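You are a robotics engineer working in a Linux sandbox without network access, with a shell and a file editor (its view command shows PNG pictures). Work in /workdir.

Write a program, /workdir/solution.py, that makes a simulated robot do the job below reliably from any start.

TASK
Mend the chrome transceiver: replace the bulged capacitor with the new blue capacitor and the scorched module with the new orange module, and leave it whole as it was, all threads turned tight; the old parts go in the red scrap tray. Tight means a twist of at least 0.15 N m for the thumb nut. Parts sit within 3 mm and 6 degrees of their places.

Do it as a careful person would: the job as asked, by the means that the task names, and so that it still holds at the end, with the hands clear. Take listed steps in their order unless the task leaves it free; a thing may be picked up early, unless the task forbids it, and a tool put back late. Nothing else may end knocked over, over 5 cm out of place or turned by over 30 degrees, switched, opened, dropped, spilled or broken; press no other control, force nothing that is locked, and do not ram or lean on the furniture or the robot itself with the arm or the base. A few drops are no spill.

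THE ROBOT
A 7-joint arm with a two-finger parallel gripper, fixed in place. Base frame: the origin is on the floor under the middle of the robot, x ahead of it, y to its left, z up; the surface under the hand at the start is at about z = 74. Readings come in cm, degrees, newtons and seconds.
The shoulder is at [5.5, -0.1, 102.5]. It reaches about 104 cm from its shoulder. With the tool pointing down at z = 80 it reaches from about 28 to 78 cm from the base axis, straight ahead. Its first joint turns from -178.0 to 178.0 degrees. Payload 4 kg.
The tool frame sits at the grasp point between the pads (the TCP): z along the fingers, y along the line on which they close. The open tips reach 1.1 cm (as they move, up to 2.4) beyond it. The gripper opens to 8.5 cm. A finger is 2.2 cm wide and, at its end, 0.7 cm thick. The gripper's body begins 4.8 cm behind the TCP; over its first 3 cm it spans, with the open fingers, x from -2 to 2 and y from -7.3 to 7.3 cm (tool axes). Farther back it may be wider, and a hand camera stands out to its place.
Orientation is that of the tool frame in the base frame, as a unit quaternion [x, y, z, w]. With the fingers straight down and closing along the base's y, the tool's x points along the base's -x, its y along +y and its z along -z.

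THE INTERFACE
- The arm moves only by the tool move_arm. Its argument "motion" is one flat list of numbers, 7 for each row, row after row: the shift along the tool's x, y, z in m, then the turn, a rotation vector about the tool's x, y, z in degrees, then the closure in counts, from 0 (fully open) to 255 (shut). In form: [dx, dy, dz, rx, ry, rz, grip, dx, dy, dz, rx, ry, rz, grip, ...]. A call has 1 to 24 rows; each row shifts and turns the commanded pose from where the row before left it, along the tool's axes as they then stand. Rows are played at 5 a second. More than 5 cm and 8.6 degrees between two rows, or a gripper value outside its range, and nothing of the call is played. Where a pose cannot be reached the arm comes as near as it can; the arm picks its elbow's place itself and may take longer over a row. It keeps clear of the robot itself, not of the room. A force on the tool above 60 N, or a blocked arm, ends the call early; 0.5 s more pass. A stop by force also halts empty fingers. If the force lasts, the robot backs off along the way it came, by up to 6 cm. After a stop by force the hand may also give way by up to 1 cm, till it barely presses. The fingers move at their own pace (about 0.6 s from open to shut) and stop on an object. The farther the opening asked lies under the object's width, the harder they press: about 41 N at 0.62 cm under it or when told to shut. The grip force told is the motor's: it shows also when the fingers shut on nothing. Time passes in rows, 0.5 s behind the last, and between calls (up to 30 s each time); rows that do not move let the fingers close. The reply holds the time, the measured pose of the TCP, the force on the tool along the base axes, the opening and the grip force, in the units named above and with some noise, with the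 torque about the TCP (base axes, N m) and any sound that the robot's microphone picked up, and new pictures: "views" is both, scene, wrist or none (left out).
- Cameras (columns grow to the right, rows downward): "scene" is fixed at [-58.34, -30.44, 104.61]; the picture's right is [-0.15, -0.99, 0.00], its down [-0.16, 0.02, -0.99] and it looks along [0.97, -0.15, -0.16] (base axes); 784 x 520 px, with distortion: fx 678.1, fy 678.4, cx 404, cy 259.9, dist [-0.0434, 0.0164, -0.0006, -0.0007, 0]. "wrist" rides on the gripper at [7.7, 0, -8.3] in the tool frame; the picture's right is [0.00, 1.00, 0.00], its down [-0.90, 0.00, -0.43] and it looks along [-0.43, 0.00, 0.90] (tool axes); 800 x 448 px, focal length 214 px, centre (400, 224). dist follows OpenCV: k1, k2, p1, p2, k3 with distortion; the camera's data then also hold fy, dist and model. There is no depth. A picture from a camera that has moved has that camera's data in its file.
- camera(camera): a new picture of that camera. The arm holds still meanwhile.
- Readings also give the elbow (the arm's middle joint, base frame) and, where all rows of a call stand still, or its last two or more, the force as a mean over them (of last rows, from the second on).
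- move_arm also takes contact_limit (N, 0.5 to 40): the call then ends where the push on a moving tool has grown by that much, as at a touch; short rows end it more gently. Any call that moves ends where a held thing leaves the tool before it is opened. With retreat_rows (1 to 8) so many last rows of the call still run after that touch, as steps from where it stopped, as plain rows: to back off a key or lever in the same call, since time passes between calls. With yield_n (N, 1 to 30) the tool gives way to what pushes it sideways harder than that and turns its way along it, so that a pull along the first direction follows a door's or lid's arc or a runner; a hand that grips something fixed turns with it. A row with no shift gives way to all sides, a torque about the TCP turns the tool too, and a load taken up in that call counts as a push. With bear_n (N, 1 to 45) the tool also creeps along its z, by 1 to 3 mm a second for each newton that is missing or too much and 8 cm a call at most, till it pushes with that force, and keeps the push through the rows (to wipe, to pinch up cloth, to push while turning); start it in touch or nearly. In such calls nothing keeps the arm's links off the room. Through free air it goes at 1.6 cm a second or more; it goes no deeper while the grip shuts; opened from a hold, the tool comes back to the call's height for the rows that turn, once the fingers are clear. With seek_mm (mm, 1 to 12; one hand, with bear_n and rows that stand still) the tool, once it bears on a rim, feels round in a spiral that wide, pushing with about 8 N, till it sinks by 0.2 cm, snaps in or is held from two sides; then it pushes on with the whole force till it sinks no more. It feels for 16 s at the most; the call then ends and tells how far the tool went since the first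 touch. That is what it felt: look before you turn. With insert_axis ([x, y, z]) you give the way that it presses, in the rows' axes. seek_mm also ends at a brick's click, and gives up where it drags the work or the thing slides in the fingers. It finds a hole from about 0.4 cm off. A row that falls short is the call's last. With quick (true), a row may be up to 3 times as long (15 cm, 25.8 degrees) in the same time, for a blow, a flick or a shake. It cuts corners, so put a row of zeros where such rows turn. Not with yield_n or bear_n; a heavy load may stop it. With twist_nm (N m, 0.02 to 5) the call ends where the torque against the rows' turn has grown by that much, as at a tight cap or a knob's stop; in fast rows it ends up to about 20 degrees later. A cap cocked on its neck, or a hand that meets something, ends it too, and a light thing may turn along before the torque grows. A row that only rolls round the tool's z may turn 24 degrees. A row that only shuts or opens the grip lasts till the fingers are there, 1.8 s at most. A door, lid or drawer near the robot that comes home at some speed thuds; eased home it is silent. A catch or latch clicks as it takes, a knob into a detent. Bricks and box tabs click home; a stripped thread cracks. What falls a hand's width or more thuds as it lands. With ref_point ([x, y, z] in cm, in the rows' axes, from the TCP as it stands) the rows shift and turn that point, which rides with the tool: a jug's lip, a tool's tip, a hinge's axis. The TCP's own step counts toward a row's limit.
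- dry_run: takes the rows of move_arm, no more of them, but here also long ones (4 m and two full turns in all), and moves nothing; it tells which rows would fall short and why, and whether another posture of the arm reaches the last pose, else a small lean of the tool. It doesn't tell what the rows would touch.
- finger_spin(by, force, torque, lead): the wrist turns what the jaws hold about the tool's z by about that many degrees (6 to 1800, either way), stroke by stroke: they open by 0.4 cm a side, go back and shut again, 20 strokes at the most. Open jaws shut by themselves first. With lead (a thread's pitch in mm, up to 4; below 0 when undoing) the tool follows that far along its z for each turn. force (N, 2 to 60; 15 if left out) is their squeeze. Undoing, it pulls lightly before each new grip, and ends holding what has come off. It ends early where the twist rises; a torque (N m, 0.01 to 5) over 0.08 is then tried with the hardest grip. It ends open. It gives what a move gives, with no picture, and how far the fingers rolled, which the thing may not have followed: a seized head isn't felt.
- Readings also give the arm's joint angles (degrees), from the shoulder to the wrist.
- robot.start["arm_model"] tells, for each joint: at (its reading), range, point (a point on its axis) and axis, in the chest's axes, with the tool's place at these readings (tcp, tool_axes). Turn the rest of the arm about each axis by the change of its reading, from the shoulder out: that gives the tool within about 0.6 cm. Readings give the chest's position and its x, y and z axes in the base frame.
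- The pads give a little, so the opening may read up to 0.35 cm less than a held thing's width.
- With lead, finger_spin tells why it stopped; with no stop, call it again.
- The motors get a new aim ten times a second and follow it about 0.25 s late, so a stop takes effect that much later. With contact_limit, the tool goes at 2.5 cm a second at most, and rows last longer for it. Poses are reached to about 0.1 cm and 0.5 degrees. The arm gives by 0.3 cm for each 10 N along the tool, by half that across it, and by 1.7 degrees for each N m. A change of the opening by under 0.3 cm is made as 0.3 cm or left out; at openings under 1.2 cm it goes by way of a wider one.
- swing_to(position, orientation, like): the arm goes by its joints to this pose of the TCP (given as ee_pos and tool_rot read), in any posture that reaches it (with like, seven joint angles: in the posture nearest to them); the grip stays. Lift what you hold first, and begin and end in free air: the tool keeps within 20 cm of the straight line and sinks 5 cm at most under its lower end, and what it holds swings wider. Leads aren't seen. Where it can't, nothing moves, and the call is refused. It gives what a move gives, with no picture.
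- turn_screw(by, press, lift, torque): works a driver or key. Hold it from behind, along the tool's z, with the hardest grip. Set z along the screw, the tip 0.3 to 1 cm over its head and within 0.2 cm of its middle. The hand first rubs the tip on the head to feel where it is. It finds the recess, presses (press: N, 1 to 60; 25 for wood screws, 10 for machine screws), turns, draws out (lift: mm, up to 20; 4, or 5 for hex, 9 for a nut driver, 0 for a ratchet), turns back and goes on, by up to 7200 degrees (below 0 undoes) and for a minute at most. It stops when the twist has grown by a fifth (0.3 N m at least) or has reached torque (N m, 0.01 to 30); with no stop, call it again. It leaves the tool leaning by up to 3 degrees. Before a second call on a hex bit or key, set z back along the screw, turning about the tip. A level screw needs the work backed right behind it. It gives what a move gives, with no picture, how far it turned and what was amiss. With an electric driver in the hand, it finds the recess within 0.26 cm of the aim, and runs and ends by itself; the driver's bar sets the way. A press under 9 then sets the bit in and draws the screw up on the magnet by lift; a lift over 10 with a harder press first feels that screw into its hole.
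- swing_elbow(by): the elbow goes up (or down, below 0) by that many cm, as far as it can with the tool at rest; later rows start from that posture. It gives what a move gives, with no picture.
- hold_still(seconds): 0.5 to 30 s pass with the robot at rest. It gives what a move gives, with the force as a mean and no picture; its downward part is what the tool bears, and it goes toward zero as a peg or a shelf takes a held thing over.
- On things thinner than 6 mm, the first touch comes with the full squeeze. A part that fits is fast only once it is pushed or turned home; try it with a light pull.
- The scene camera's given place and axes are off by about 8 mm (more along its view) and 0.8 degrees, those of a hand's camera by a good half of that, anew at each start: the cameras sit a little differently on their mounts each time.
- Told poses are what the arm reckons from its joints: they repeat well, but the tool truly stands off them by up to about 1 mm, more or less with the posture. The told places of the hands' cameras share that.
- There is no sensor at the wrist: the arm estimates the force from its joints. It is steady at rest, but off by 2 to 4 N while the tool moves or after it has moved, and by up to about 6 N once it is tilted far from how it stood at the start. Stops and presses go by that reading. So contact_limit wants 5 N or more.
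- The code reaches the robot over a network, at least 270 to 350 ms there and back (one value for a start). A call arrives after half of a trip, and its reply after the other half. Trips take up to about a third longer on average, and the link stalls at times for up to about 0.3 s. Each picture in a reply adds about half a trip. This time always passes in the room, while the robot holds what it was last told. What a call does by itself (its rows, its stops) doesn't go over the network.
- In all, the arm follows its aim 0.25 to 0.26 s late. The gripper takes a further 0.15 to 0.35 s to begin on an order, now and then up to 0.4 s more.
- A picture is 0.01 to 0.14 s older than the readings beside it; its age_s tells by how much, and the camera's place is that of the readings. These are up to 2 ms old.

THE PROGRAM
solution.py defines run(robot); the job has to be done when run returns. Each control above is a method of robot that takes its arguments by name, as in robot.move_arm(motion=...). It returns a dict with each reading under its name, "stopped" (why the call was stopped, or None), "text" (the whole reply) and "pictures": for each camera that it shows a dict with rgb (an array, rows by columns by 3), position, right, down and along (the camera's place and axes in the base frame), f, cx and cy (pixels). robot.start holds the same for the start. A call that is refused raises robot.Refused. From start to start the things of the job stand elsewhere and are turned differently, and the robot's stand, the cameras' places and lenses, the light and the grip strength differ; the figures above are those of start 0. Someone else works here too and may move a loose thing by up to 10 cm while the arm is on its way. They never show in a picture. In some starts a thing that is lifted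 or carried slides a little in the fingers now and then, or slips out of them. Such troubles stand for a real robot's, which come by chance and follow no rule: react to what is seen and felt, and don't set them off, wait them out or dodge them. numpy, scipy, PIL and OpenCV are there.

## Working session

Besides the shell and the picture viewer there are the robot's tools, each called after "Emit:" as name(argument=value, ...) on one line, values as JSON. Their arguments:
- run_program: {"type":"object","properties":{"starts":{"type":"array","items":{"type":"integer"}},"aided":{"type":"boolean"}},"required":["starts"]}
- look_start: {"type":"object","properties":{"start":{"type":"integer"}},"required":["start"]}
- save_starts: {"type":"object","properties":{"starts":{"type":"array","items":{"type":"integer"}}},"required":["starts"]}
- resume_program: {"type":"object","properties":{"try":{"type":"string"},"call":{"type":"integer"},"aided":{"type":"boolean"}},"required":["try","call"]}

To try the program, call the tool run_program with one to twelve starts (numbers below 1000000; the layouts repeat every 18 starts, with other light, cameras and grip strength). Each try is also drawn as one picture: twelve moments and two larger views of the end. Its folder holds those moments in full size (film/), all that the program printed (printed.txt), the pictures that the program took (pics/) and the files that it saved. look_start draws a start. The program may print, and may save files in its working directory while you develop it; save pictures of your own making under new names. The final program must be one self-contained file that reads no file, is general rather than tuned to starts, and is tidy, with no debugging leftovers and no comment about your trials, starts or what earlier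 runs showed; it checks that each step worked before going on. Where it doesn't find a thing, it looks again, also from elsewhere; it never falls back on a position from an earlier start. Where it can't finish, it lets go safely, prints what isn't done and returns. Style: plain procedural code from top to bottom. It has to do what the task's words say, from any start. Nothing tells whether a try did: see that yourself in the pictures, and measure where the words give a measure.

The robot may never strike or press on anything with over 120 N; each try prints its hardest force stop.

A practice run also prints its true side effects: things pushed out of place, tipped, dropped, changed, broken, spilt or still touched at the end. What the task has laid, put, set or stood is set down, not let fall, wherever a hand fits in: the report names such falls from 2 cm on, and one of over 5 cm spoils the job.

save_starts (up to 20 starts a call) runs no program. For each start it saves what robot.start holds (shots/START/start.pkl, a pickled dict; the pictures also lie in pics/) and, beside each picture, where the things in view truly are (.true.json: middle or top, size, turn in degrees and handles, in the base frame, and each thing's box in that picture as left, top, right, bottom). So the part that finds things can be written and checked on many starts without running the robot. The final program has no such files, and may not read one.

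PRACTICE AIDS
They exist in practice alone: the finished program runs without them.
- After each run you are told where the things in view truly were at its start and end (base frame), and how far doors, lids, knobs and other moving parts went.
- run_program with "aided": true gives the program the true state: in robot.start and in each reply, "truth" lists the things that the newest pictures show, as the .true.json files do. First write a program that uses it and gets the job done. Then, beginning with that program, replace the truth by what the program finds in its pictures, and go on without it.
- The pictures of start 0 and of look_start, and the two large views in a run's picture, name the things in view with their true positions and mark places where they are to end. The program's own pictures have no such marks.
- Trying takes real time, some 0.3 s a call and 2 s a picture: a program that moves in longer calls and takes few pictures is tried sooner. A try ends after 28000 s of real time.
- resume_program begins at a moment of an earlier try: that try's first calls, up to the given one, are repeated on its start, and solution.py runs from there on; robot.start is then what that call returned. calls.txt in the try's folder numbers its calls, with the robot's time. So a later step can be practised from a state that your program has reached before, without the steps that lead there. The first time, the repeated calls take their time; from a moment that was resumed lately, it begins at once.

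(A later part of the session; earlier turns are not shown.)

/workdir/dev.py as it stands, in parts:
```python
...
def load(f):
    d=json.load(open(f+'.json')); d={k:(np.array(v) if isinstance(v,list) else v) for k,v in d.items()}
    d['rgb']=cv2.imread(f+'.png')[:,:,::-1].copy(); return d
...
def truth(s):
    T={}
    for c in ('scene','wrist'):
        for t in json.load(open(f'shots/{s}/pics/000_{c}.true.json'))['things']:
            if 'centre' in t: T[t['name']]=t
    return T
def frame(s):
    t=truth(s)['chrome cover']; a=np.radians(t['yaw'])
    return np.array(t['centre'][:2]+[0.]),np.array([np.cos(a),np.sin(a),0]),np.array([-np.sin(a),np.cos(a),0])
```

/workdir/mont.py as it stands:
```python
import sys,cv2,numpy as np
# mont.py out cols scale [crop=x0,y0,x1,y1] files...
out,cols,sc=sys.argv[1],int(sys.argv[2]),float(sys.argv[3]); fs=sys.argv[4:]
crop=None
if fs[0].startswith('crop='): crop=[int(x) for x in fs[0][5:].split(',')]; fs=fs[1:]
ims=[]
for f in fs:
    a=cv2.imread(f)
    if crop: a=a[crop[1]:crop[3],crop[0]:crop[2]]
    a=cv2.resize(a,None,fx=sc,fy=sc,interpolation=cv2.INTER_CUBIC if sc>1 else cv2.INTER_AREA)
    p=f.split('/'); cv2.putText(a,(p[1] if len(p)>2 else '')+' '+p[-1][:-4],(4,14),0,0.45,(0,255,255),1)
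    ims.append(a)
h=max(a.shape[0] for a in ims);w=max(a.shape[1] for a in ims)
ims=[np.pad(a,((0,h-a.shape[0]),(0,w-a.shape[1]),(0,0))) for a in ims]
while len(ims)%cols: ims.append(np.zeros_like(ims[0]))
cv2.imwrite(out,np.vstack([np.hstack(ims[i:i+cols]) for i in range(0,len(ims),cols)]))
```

View /workdir/v/a.png

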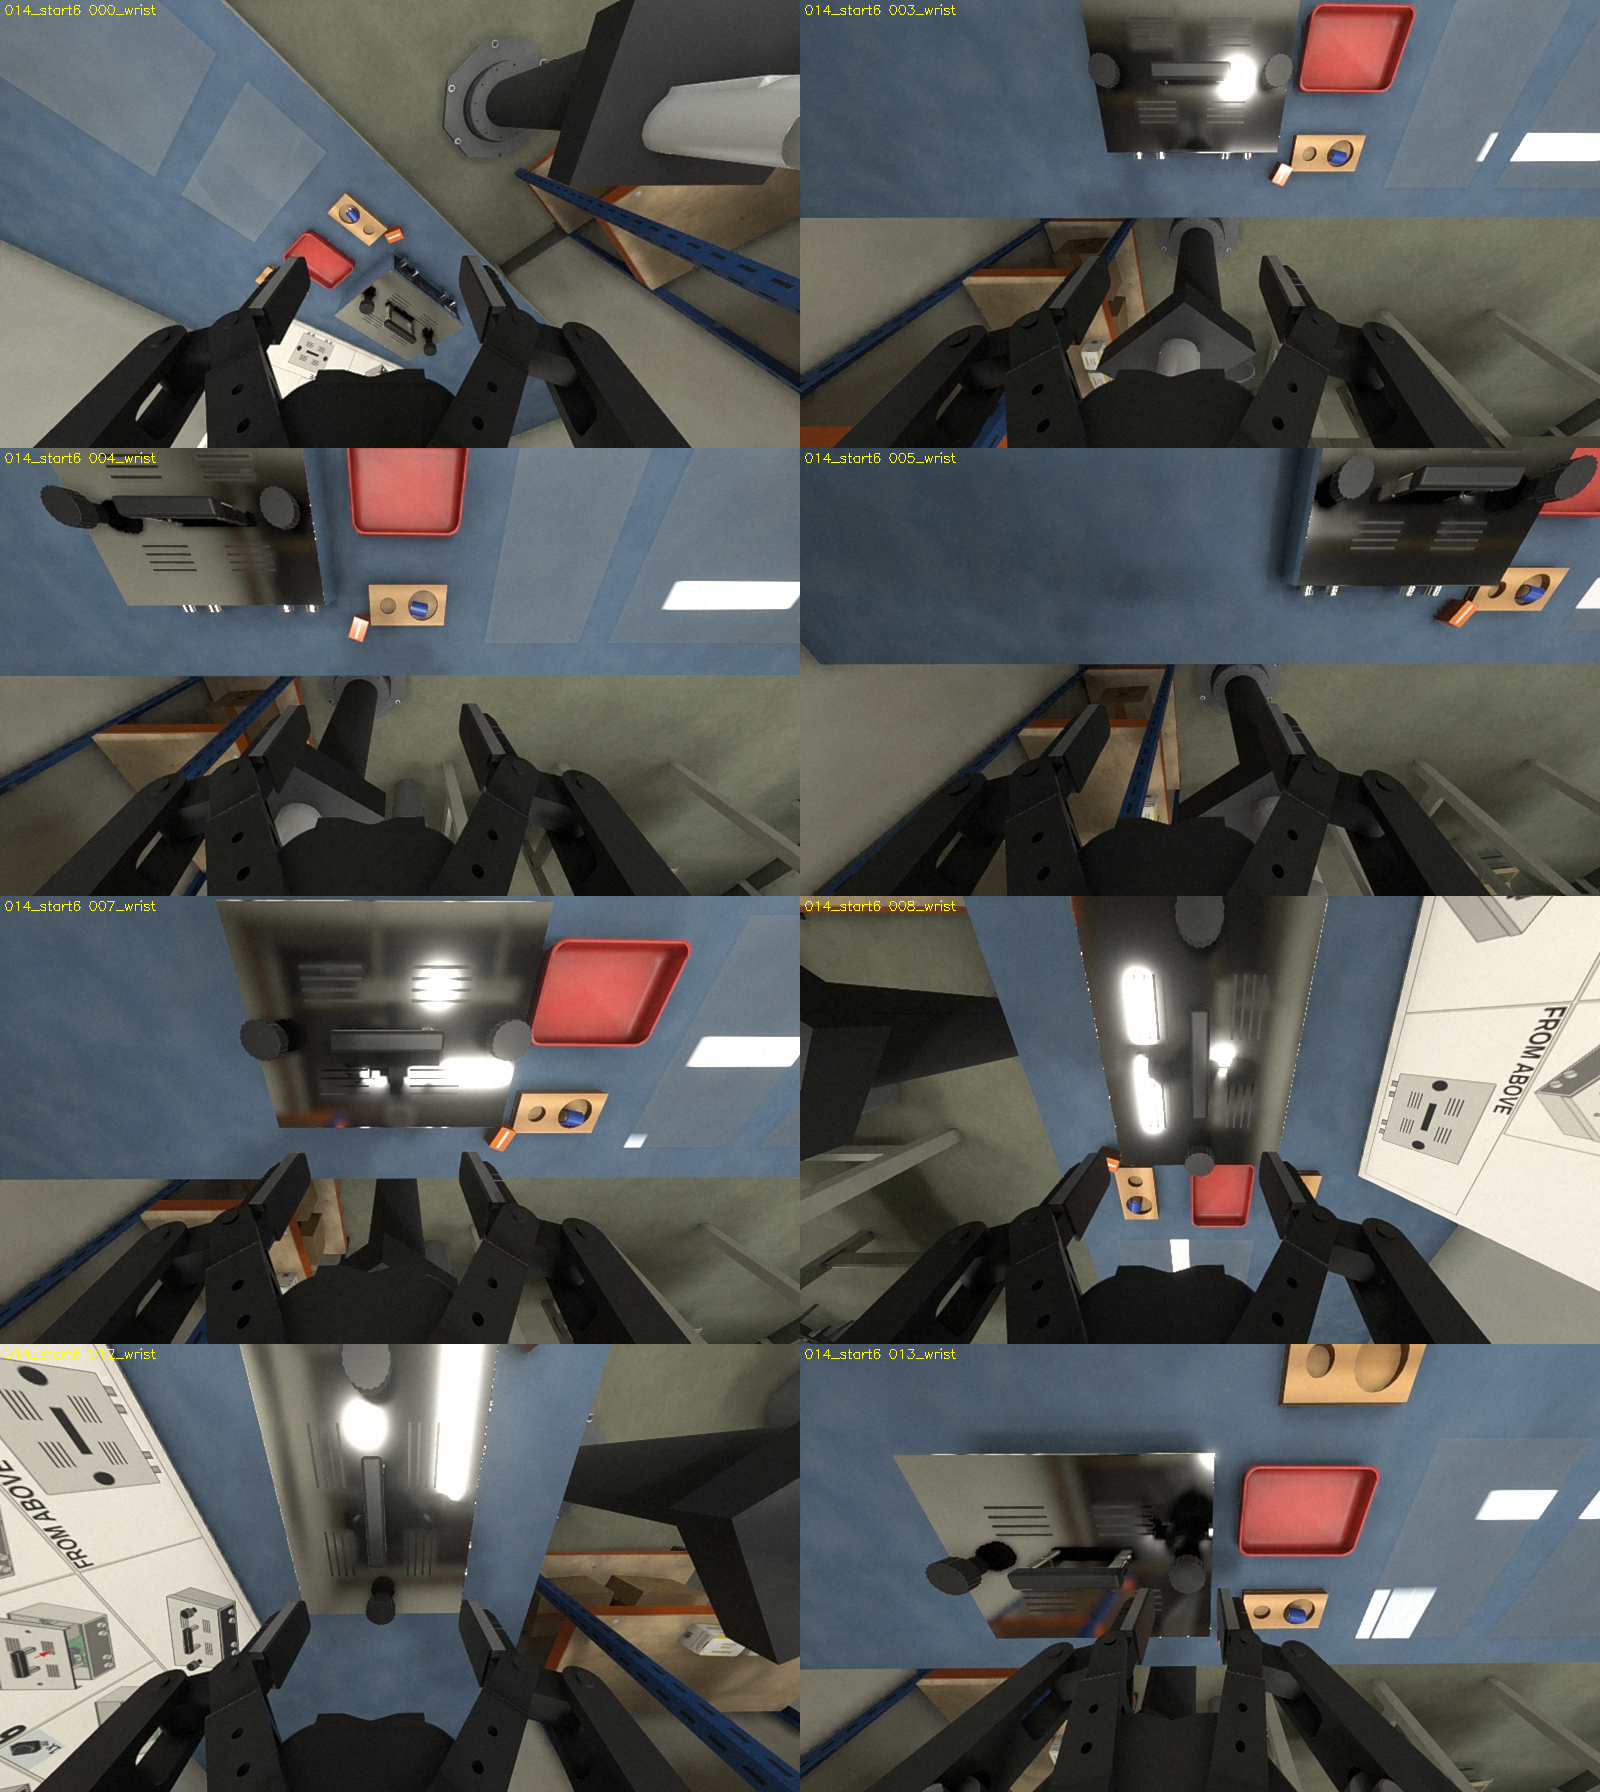

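```bash
cd /workdir; python mont.py v/a.png 2 1 runs/014_start10/pics/00[3478]_wrist.png runs/014_start14/pics/00[3478]_wrist.png; ls runs/00[3-6]_start0/pics/*.png runs/009_start0/pics/*.png runs/01[0-3]_start0/pics/*.png | tr '\n' ' '
```

```text
runs/003_start0/pics/000_scene.png runs/003_start0/pics/000_wrist.png runs/003_start0/pics/011_wrist.png runs/003_start0/pics/018_wrist.png runs/003_start0/pics/019_wrist.png runs/003_start0/pics/022_wrist.png runs/003_start0/pics/024_wrist.png runs/003_start0/pics/028_wrist.png runs/003_start0/pics/035_wrist.png runs/003_start0/pics/036_wrist.png runs/003_start0/pics/039_wrist.png runs/003_start0/pics/041_wrist.png runs/004_start0/pics/042_wrist.png runs/004_start0/pics/043_wrist.png runs/004_start0/pics/044_wrist.png runs/004_start0/pics/045_wrist.png runs/004_start0/pics/046_wrist.png runs/004_start0/pics/047_wrist.png runs/004_start0/pics/050_scene.png runs/004_start0/pics/050_wrist.png runs/004_start0/pics/052_scene.png runs/004_start0/pics/052_wrist.png runs/004_start0/pics/054_scene.png runs/004_start0/pics/054_wrist.png runs/004_start0/pics/056_wrist.png runs/004_start0/pics/057_scene.png runs/004_start0/pics/057_wrist.png runs/004_start0/pics/058_wrist.png runs/004_start0/pics/059_wrist.png runs/004_start0/pics/060_wrist.png runs/005_start0/pics/062_wrist.png runs/005_start0/pics/064_wrist.png runs/005_start0/pics/065_wrist.png runs/005_start0/pics/066_wrist.png runs/005_start0/pics/067_wrist.png runs/005_start0/pics/071_wrist.png runs/005_start0/pics/073_wrist.png runs/005_start0/pics/075_wrist.png runs/005_start0/pics/076_wrist.png runs/005_start0/pics/077_wrist.png runs/005_start0/pics/080_wrist.png runs/005_start0/pics/081_wrist.png runs/005_start0/pics/085_wrist.png runs/005_start0/pics/087_wrist.png runs/005_start0/pics/088_wrist.png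 runs/005_start0/pics/089_wrist.png runs/005_start0/pics/090_wrist.png runs/005_start0/pics/091_wrist.png runs/006_start0/pics/093_wrist.png runs/006_start0/pics/095_wrist.png runs/006_start0/pics/102_wrist.png runs/006_start0/pics/107_wrist.png runs/006_start0/pics/111_wrist.png runs/006_start0/pics/118_wrist.png runs/006_start0/pics/123_wrist.png runs/006_start0/pics/124_wrist.png runs/006_start0/pics/125_wrist.png runs/006_start0/pics/126_wrist.png runs/009_start0/pics/132_wrist.png runs/009_start0/pics/133_wrist.png runs/009_start0/pics/134_scene.png runs/009_start0/pics/134_wrist.png runs/009_start0/pics/135_wrist.png runs/009_start0/pics/136_wrist.png runs/009_start0/pics/138_scene.png runs/009_start0/pics/138_wrist.png runs/009_start0/pics/140_scene.png runs/009_start0/pics/140_wrist.png runs/009_start0/pics/141_wrist.png runs/009_start0/pics/142_wrist.png runs/009_start0/pics/143_wrist.png runs/009_start0/pics/144_wrist.png runs/009_start0/pics/145_wrist.png runs/009_start0/pics/147_wrist.png runs/009_start0/pics/149_wrist.png runs/009_start0/pics/152_wrist.png runs/009_start0/pics/155_wrist.png runs/009_start0/pics/159_wrist.png runs/009_start0/pics/162_wrist.png runs/010_start0/pics/132_wrist.png runs/010_start0/pics/134_wrist.png runs/010_start0/pics/135_wrist.png runs/010_start0/pics/136_wrist.png runs/010_start0/pics/138_wrist.png runs/010_start0/pics/140_scene.png runs/010_start0/pics/140_wrist.png runs/010_start0/pics/141_wrist.png runs/010_start0/pics/142_wrist.png runs/010_start0/pics/143_wrist.png runs/010_start0/pics/144_wrist.png runs/010_start0/pics/145_wrist.png runs/010_start0/pics/147_wrist.png runs/010_start0/pics/149_wrist.png runs/010_start0/pics/152_wrist.png runs/010_start0/pics/155_wrist.png runs/010_start0/pics/159_wrist.png runs/010_start0/pics/162_wrist.png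 runs/011_start0/pics/169_wrist.png runs/011_start0/pics/170_wrist.png runs/011_start0/pics/173_wrist.png runs/011_start0/pics/176_scene.png runs/011_start0/pics/176_wrist.png runs/011_start0/pics/177_wrist.png runs/011_start0/pics/179_wrist.png runs/011_start0/pics/181_wrist.png runs/011_start0/pics/184_wrist.png runs/011_start0/pics/187_wrist.png runs/011_start0/pics/190_wrist.png runs/011_start0/pics/193_wrist.png runs/011_start0/pics/196_wrist.png runs/011_start0/pics/199_wrist.png runs/011_start0/pics/204_wrist.png runs/011_start0/pics/205_wrist.png runs/011_start0/pics/207_wrist.png runs/012_start0/pics/210_wrist.png runs/012_start0/pics/212_wrist.png runs/012_start0/pics/216_wrist.png runs/012_start0/pics/220_wrist.png runs/012_start0/pics/223_wrist.png runs/012_start0/pics/226_wrist.png runs/012_start0/pics/230_wrist.png runs/012_start0/pics/233_wrist.png runs/012_start0/pics/236_wrist.png runs/012_start0/pics/239_wrist.png runs/012_start0/pics/243_wrist.png runs/012_start0/pics/244_wrist.png runs/012_start0/pics/247_wrist.png runs/012_start0/pics/250_wrist.png runs/012_start0/pics/256_wrist.png runs/012_start0/pics/260_wrist.png runs/012_start0/pics/263_wrist.png runs/012_start0/pics/266_wrist.png runs/012_start0/pics/270_wrist.png runs/012_start0/pics/273_wrist.png runs/012_start0/pics/276_wrist.png runs/012_start0/pics/279_wrist.png runs/012_start0/pics/282_wrist.png runs/012_start0/pics/286_wrist.png runs/012_start0/pics/288_wrist.png runs/012_start0/pics/291_wrist.png runs/012_start0/pics/296_wrist.png runs/012_start0/pics/298_wrist.png runs/012_start0/pics/302_wrist.png runs/012_start0/pics/305_wrist.png runs/012_start0/pics/308_wrist.png runs/012_start0/pics/311_wrist.png runs/012_start0/pics/314_wrist.png runs/012_start0/pics/317_wrist.png runs/012_start0/pics/320_wrist.png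 runs/012_start0/pics/323_wrist.png runs/012_start0/pics/328_wrist.png runs/012_start0/pics/330_wrist.png runs/013_start0/pics/335_wrist.png runs/013_start0/pics/339_wrist.png runs/013_start0/pics/341_wrist.png runs/013_start0/pics/367_wrist.png runs/013_start0/pics/369_wrist.png runs/013_start0/pics/372_wrist.png runs/013_start0/pics/375_wrist.png runs/013_start0/pics/377_wrist.png runs/013_start0/pics/379_wrist.png runs/013_start0/pics/383_wrist.png runs/013_start0/pics/385_wrist.png runs/013_start0/pics/389_wrist.png runs/013_start0/pics/392_wrist.png runs/013_start0/pics/395_wrist.png runs/013_start0/pics/397_wrist.png runs/013_start0/pics/400_wrist.png 
```

View /workdir/v/a.png

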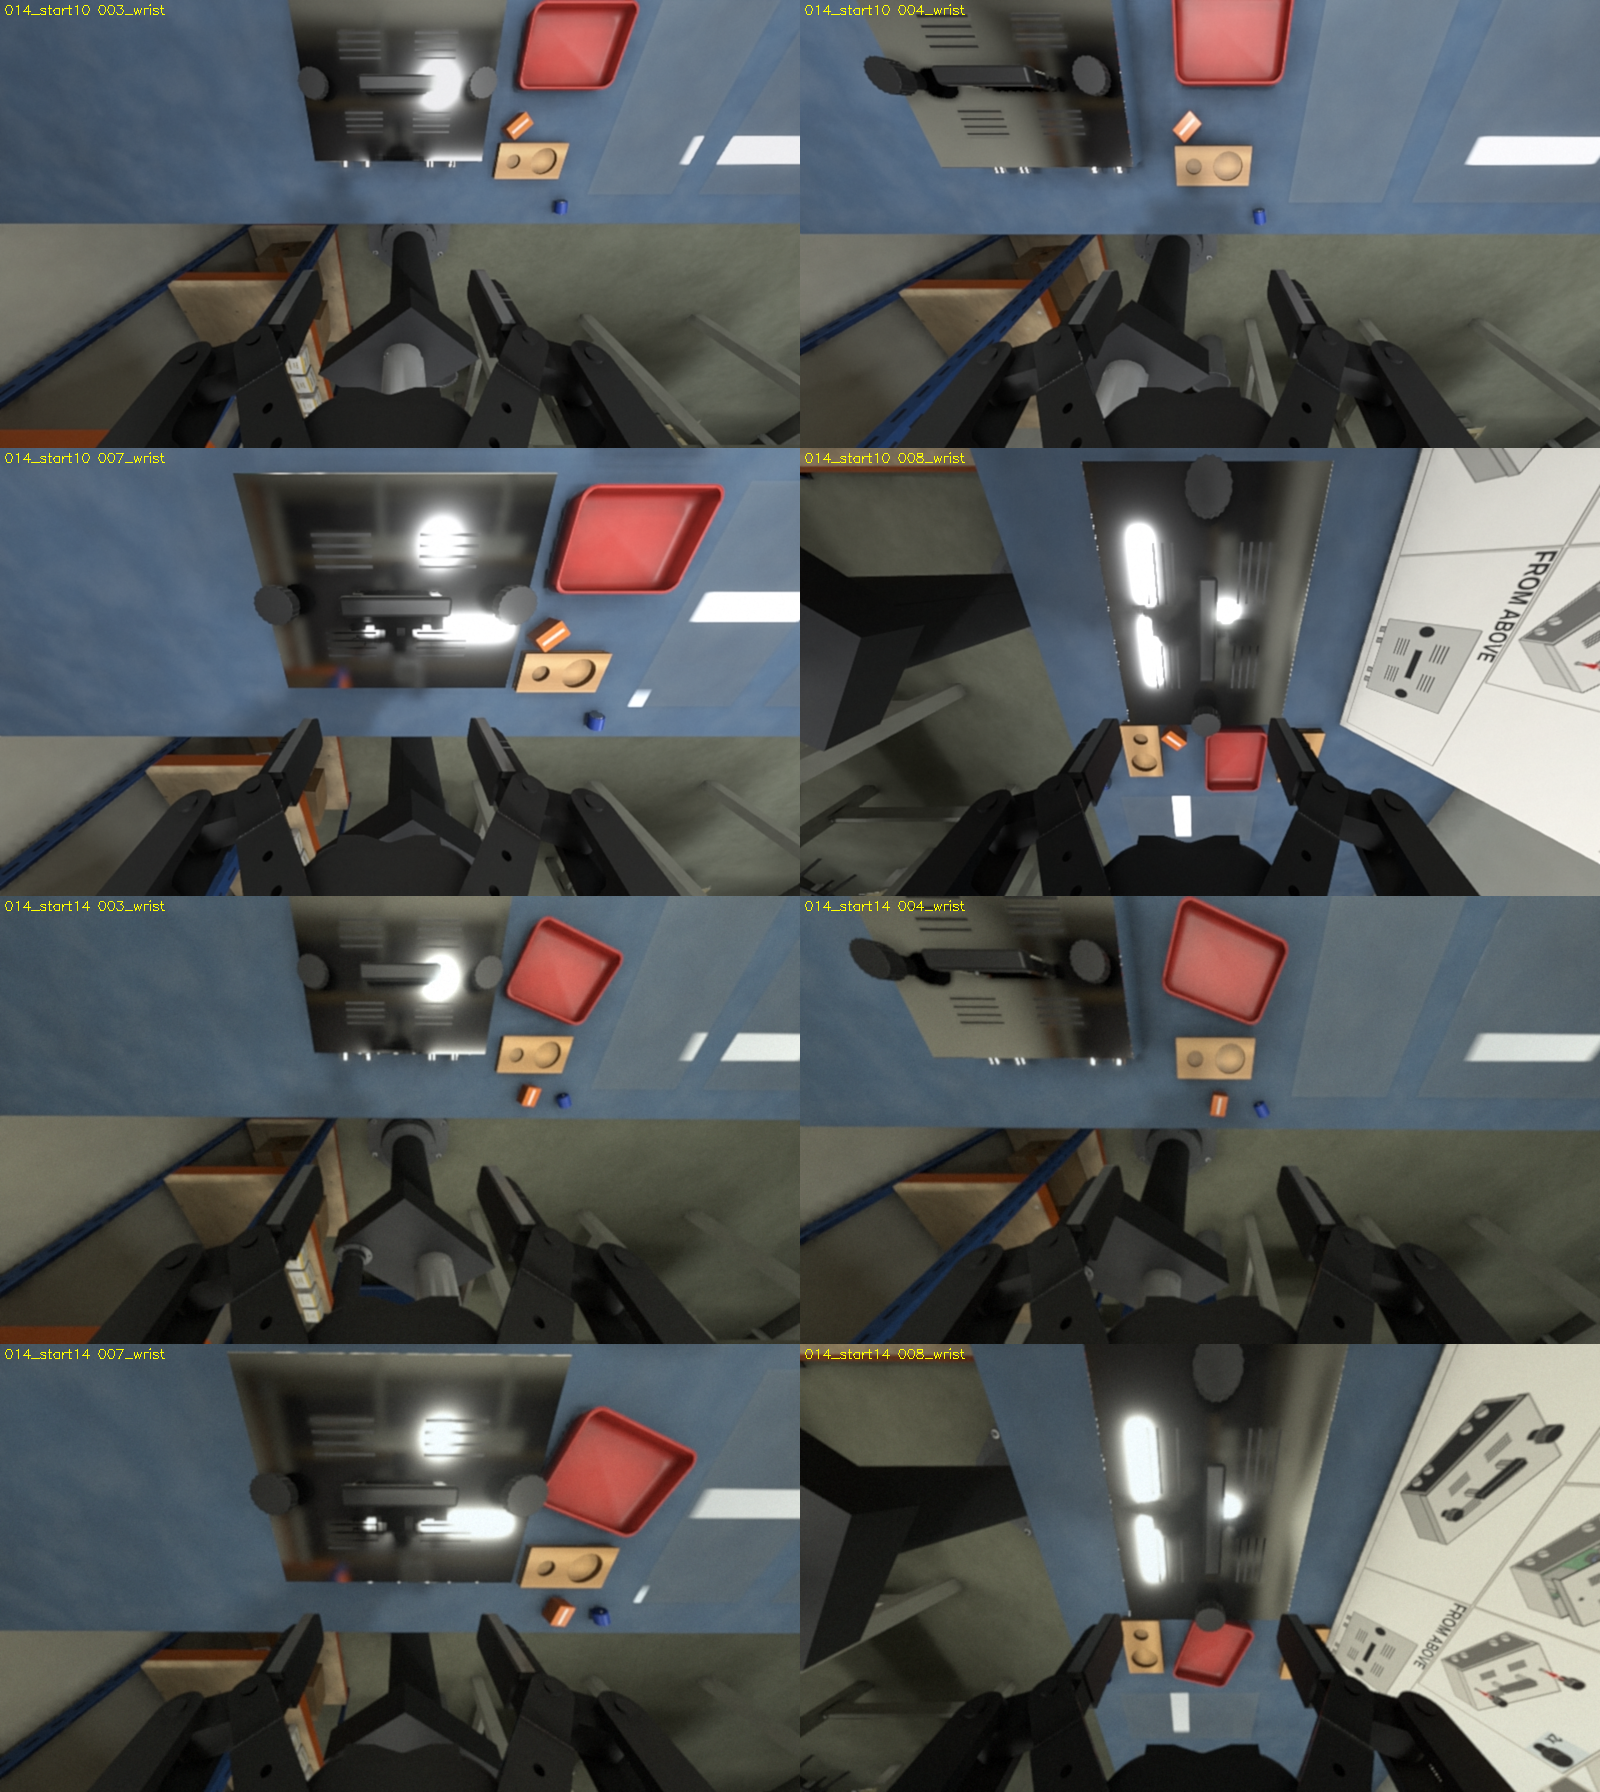

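```bash
cd /workdir; python mont.py v/a.png 2 1 runs/004_start0/pics/05[6789]_wrist.png runs/005_start0/pics/0{62,71,80,88}_wrist.png
```

```text
(no output)
```

View /workdir/v/a.png

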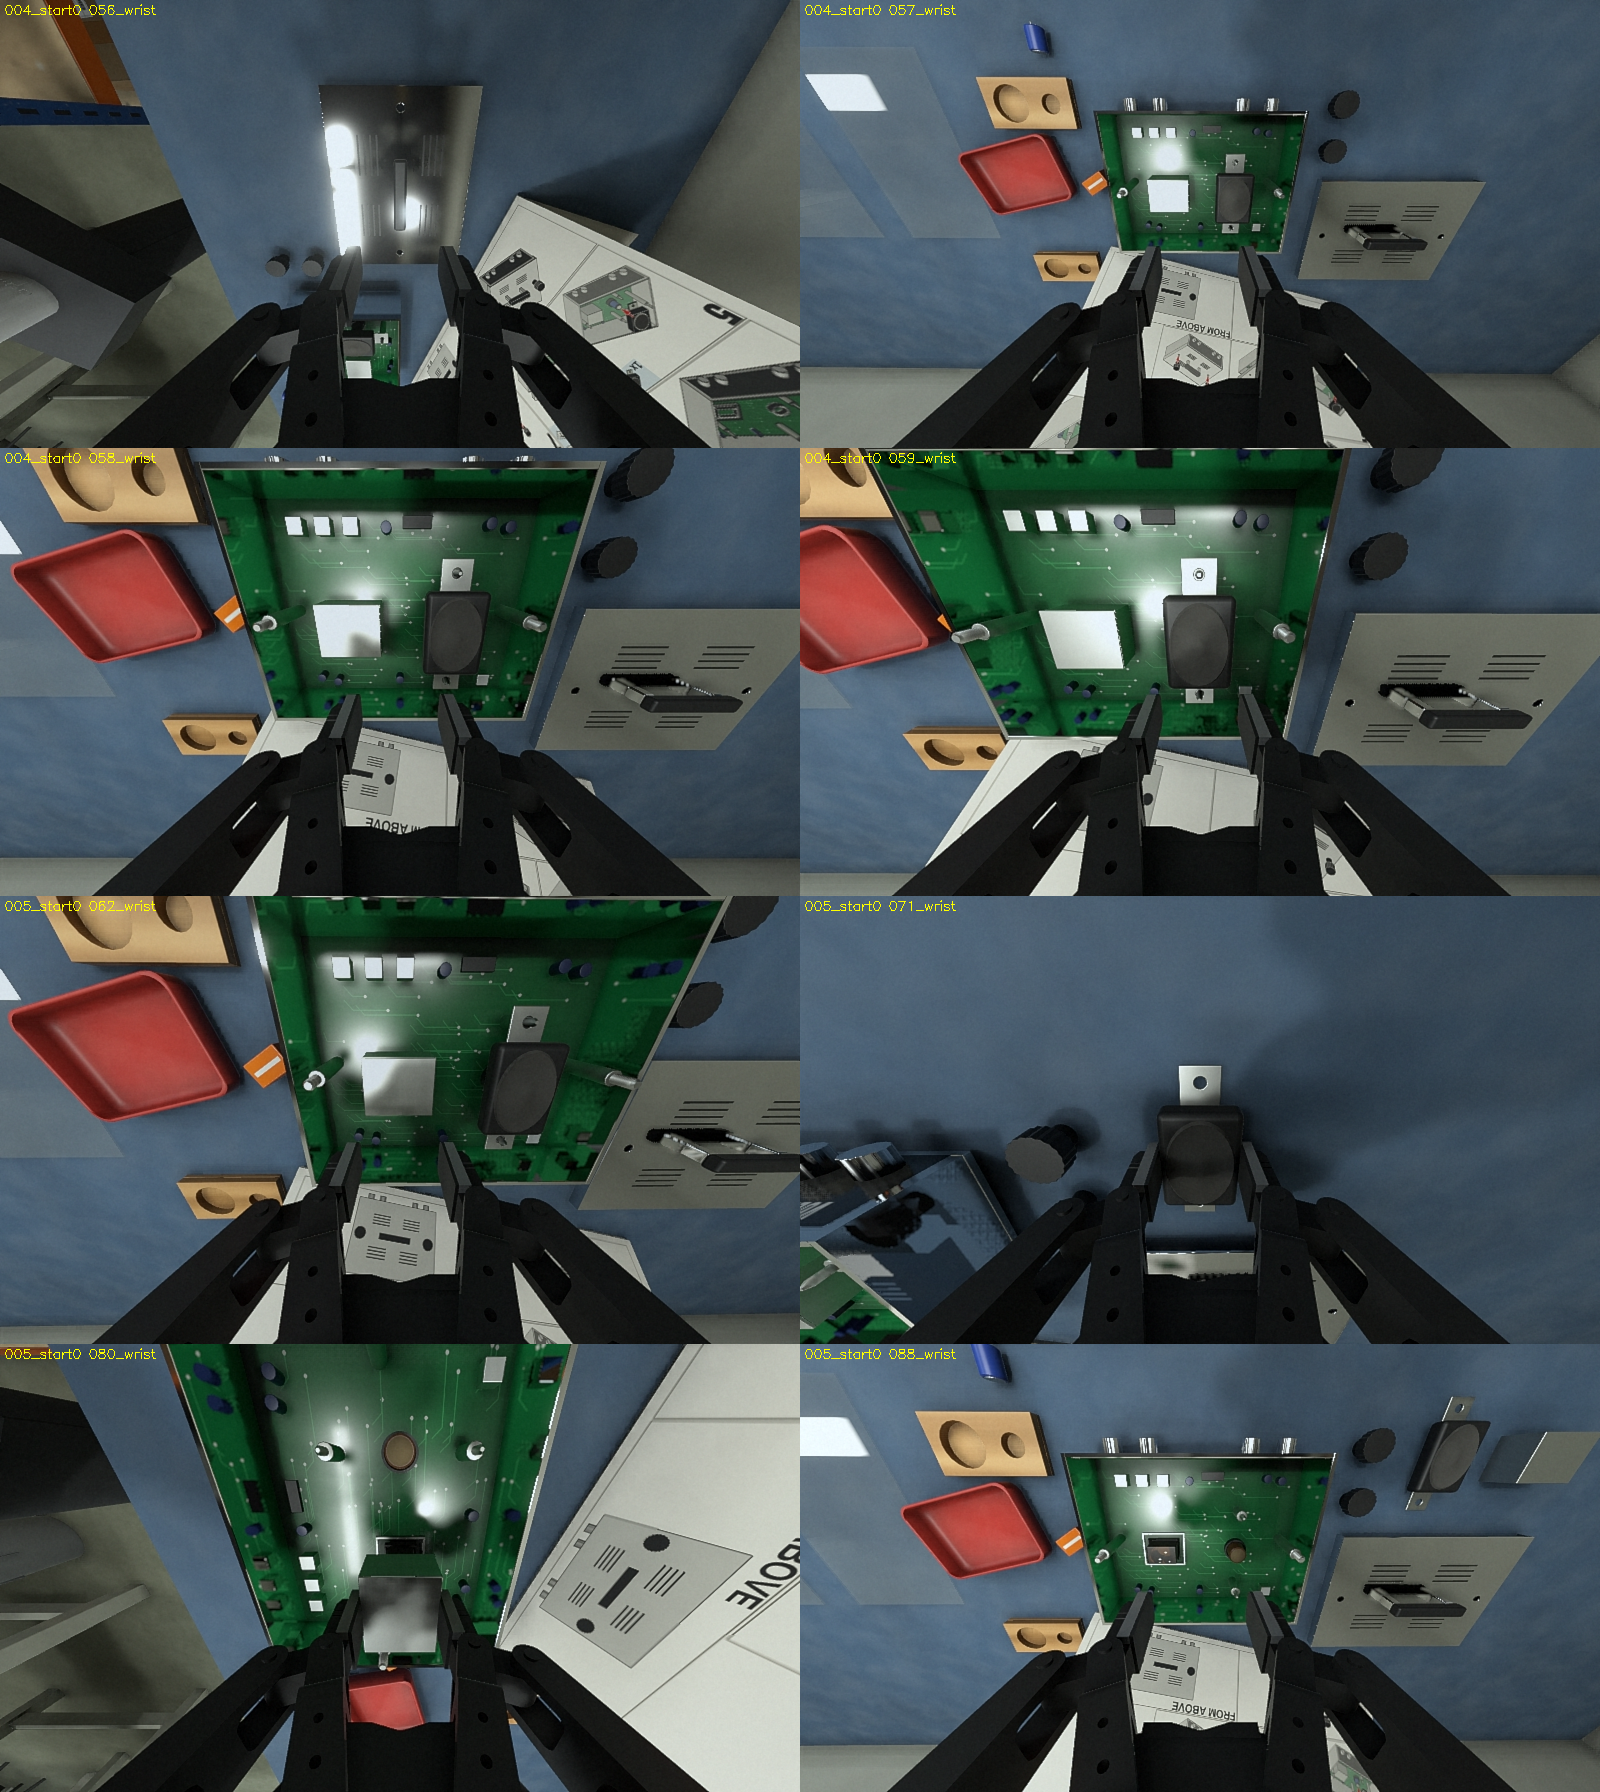

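```bash
cd /workdir; cat runs/010_start0/solution.py | head -50; grep -h " T " runs/00[5-6]_start0/printed.txt runs/010_start0/printed.txt| sort | uniq | awk '{print $2,$3}' | sort | uniq -c; python - <<'E'
import pickle,numpy as np
from dev import *
for s in range(18):
    st=pickle.load(open(f'shots/{s}/start.pkl','rb')); T=truth(s); c,ex,ey=frame(s)
    am=st['arm_model']
    if s==0: print(st.keys()); print(am); print({k:v for k,v in st['pictures']['wrist'].items() if k!='rgb'})
    sh=np.array([5.5,0,0])-c
    f=lambda n:(round((np.array(T[n]['centre'])-c)@ex,1),round((np.array(T[n]['centre'])-c)@ey,1),round((T[n]['yaw']-T['chrome cover']['yaw']+180)%360-180)) if n in T else None
    print(s,st['ee_pos'],st['chest position'],T['chrome cover']['foot_top_z'],T['chrome cover']['yaw'],'sh',round(sh@ex),round(sh@ey),'cap',*f('blue capacitor'),'mod',*(f('orange module') or []),'tray',*f('red scrap tray'))
E
```

```text
exec(open('/workdir/lib.py').read())
def run(robot):
    a=Arm(robot,0); up=np.array([0,0,1.])
    a.swing(P(0,-5,95),D(90))
    a.grip=G(3.0)
    ce=P(17.25,-15.03,74.9); h=E@np.array([np.cos(np.radians(88)),np.sin(np.radians(88)),0])
    psi=35; R=D(88,-psi)
    A=ce+h*(-1.2+0.35+2.2*np.cos(np.radians(psi))); A[2]=74.25
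    t=A-R@[1.1,0,2.4]
    a.go(t+10*up,D(88),views='wrist')
    a.go(t+3*up,R)
    a.go(t,contact_limit=6,views='wrist')
    a.set_grip(255,views='wrist'); inh=R.T@(ce-t); print('inh',inh)
    a.go(t+6*up,views='wrist'); tr(a,'blue')
    R=D(180,90-psi); s=P(0,-17,75.2); t=s-R@inh
    a.go(t+9*up,D(180))
    a.go(t+7*up,R,views='wrist',tag='over'); print(a.last['joint angles']); tr(a,'blue')
    a.go(t+1*up)
    a.go(t-0.5*up,contact_limit=5,views='both'); tr(a,'blue')
    a.set_grip(G(3.0),views='wrist'); tr(a,'blue')
    a.go(a.p+5*up,views='wrist')
    a.go(s+[0,0,10],D(90),views='wrist'); tr(a,'blue')
    s=tp(a,'blue')
    a.go(s+[0,0,2.6],contact_limit=6,views='wrist')
    a.set_grip(255,views='wrist')
    a.go(s+[0,0,11])
    a.go(P(-4.1,1.23,86),D(180),views='wrist'); tr(a,'blue')
    for dx,dy in ((0.1,0),(0.2,0),(0.3,0),(0,0.2),(0,0.3)):
        a.go(P(-4.1+dx,1.23+dy,80.2))
        a.go(P(-4.1+dx,1.23+dy,78.4),contact_limit=5,step=0.2,tag='touch %.1f %.1f'%(dx,dy),views='wrist'); tr(a,'blue','chassis')
        a.go(a.p+1.2*up)
    a.go(P(-4.1,1.23,80.2))
     11 blue capacitor
      2 bulged capacitor
      1 chrome cover
      1 loudspeaker -24.11
      2 orange module
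      2 scorched module
      1 screening can
      2 thumb nut
      2 transceiver chassis
      1 transceiver leaflet
dict_keys(['stopped', 'text', 'time_s', 'ee_pos', 'tool_rot', 'contact_force', 'wrist_torque', 'width', 'grasp_force', 'joint angles', 'elbow', 'chest position', 'chest axes', 'pictures', 'arm_model'])
{'at': [-84.13, 21.23, 0.46, 86.05, -0.24, 72.76, -95.57], 'range': [[-175.0, 175.0], [-126.0, 126.0], [-175.0, 175.0], [2.0, 145.0], [-175.0, 175.0], [-117.0, 117.0], [-175.0, 175.0]], 'point': [[6.0, 0.0, -12.84], [5.47, -0.05, 0.0], [5.61, -7.7, 19.61], [7.02, -15.21, 39.22], [9.53, -34.97, 33.03], [10.5, -45.04, 29.88], [10.53, -45.02, 13.13]], 'axis': [[0.0, 0.0, 1.0], [0.9948, 0.1023, 0.0], [-0.037, 0.3602, -0.9322], [0.9955, 0.0949, -0.0029], [-0.0898, 0.9506, 0.297], [0.9956, 0.0937, 0.0011], [-0.001, -0.0008, 1.0]], 'slides': [False, False, False, False, False, False, False], 'tcp': [10.55, -45.01, -1.07], 'tool_axes': [[-1.0, 0.0034, -0.001], [0.0034, 1.0, 0.0009], [0.001, 0.0008, -1.0]]}
{'position': array([  2.87, -45.09, 109.77]), 'right': array([3.6e-03, 1.0e+00, 6.0e-04]), 'down': array([ 0.9024, -0.0035,  0.431 ]), 'along': array([ 0.431 , -0.0011, -0.9024]), 'f': 213.9, 'cx': 400.0, 'cy': 224.0, 'age_s': 0.028}
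0 [10.53, -44.99, 101.42] [0.0, 0.0, 102.47] [78.8, 83.2] -135.0 sh -9 -52 cap 17.3 -15.1 -92 mod 13.6 0.1 -148 tray 23.8 -0.6 -167
1 [9.88, -36.28, 109.54] [-0.02, 0.01, 102.47] [78.8, 83.2] -135.0 sh 1 -52 cap 0.9 -15.5 -1 mod 29.1 -12.7 -102 tray 18.7 1.1 -13
2 [33.23, -31.78, 99.59] [0.0, -0.0, 102.47] [78.8, 83.2] -135.0 sh -9 -62 cap 20.4 -4.9 92 mod 7.2 -14.3 -76 tray 21.5 4.5 0Traceback (most recent call last):
  File "<stdin>", line 9, in <module>
TypeError: Value after * must be an iterable, not NoneType
```

```bash
cd /workdir; python - <<'E'
import pickle,numpy as np
from dev import *
for s in range(18):
    st=pickle.load(open(f'shots/{s}/start.pkl','rb')); T=truth(s); c,ex,ey=frame(s)
    sh=np.array([5.5,0,0])-c
    f=lambda n:(round((np.array(T[n]['centre'])-c)@ex,1),round((np.array(T[n]['centre'])-c)@ey,1),round((T[n]['yaw']-T['chrome cover']['yaw']+180)%360-180)) if n in T else []
    print(s,st['ee_pos'],st['chest position'][2],T['chrome cover']['foot_top_z'][0],T['chrome cover']['yaw'],'sh',round(sh@ex),round(sh@ey),'cap',*f('blue capacitor'),'mod',*(f('orange module') or []),'tray',*f('red scrap tray'))
E
grep -h "leaflet" runs/00[5-6]_start0/printed.txt runs/010_start0/printed.txt; python mont.py v/a.png 4 0.5 shots/{0..17}/pics/000_wrist.png
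```

```text
0 [10.53, -44.99, 101.42] 102.47 78.8 -135.0 sh -9 -52 cap 17.3 -15.1 -92 mod 13.6 0.1 -148 tray 23.8 -0.6 -167
1 [9.88, -36.28, 109.54] 102.47 78.8 -135.0 sh 1 -52 cap 0.9 -15.5 -1 mod 29.1 -12.7 -102 tray 18.7 1.1 -13
2 [33.23, -31.78, 99.59] 102.47 78.8 -135.0 sh -9 -62 cap 20.4 -4.9 92 mod 7.2 -14.3 -76 tray 21.5 4.5 0
3 [45.15, -8.54, 103.8] 102.47 78.8 -135.0 sh -9 -62 cap -17.7 0.1 30 mod 18.6 -15.6 24 tray
4 [43.92, 13.51, 107.89] 102.49 78.8 -45.0 sh 9 -62 cap 15.6 -14.8 126 mod 29.3 -6.7 131 tray 21.6 4.5 0
5 [22.63, -40.04, 99.95] 102.46 78.8 -135.0 sh -9 -67 cap 23.6 -15.3 -109 mod 0.3 -15.3 9 tray 19.2 0.7 -35
6 [13.09, -44.04, 102.41] 102.47 78.8 -135.0 sh -4 -57 cap 21.6 -9.5 -102 mod 13.4 -11.9 69 tray 19.7 3.1 -1
7 [26.06, -36.33, 108.57] 102.46 78.8 -135.0 sh -4 -52 cap 29.0 -9.5 -112 mod 19.4 -15.7 -126 tray 21.6 0.9 -85
8 [17.57, -42.91, 99.64] 102.48 78.8 -135.0 sh 1 -62 cap 28.1 -7.0 45 mod 23.0 -15.6 51 tray 19.1 4.7 156
9 [26.89, -37.28, 107.09] 102.47 78.8 -135.0 sh -4 -62 cap 25.5 -3.1 -34 mod 2.6 -15.3 -84 tray 18.7 5.0 -170
10 [35.04, -37.04, 102.28] 102.49 78.8 -135.0 sh 1 -57 cap 27.2 -16.6 -77 mod 16.7 -4.1 -135 tray 21.4 4.5 0
11 [29.35, 36.9, 106.28] 102.49 78.8 -45.0 sh 9 -62 cap 28.3 -6.5 -30 mod 8.9 -15.0 66 tray
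12 [1.29, -45.92, 99.08] 102.48 78.8 -135.0 sh -9 -62 cap -16.5 1.6 20 mod 15.5 -15.1 -102 tray 19.1 2.1 161
13 [-9.76, -43.91, 105.31] 102.48 78.8 -135.0 sh -9 -52 cap 28.6 -8.0 143 mod 25.8 -15.3 13 tray
14 [23.6, 39.45, 107.34] 102.48 78.8 -45.0 sh 9 -62 cap 27.1 -16.2 121 mod 20.7 -15.2 -97 tray
15 [47.32, -12.82, 105.39] 102.5 78.8 -135.0 sh -4 -67 cap 28.6 -15.8 58 mod 0.4 -13.9 -164 tray
16 [29.41, -35.32, 104.86] 102.47 78.8 -135.0 sh -4 -57 cap 28.5 -3.0 91 mod 7.7 -13.6 157 tray 20.4 0.9 -93
17 [32.27, -32.78, 106.68] 102.48 78.8 -135.0 sh -9 -52 cap 23.0 -15.3 29 mod 12.4 -17.5 68 tray 20.6 0.4 20
   T transceiver leaflet -3.25 25.98 87.3 [42.0, 19.3, 26.5] -152.0 0
```

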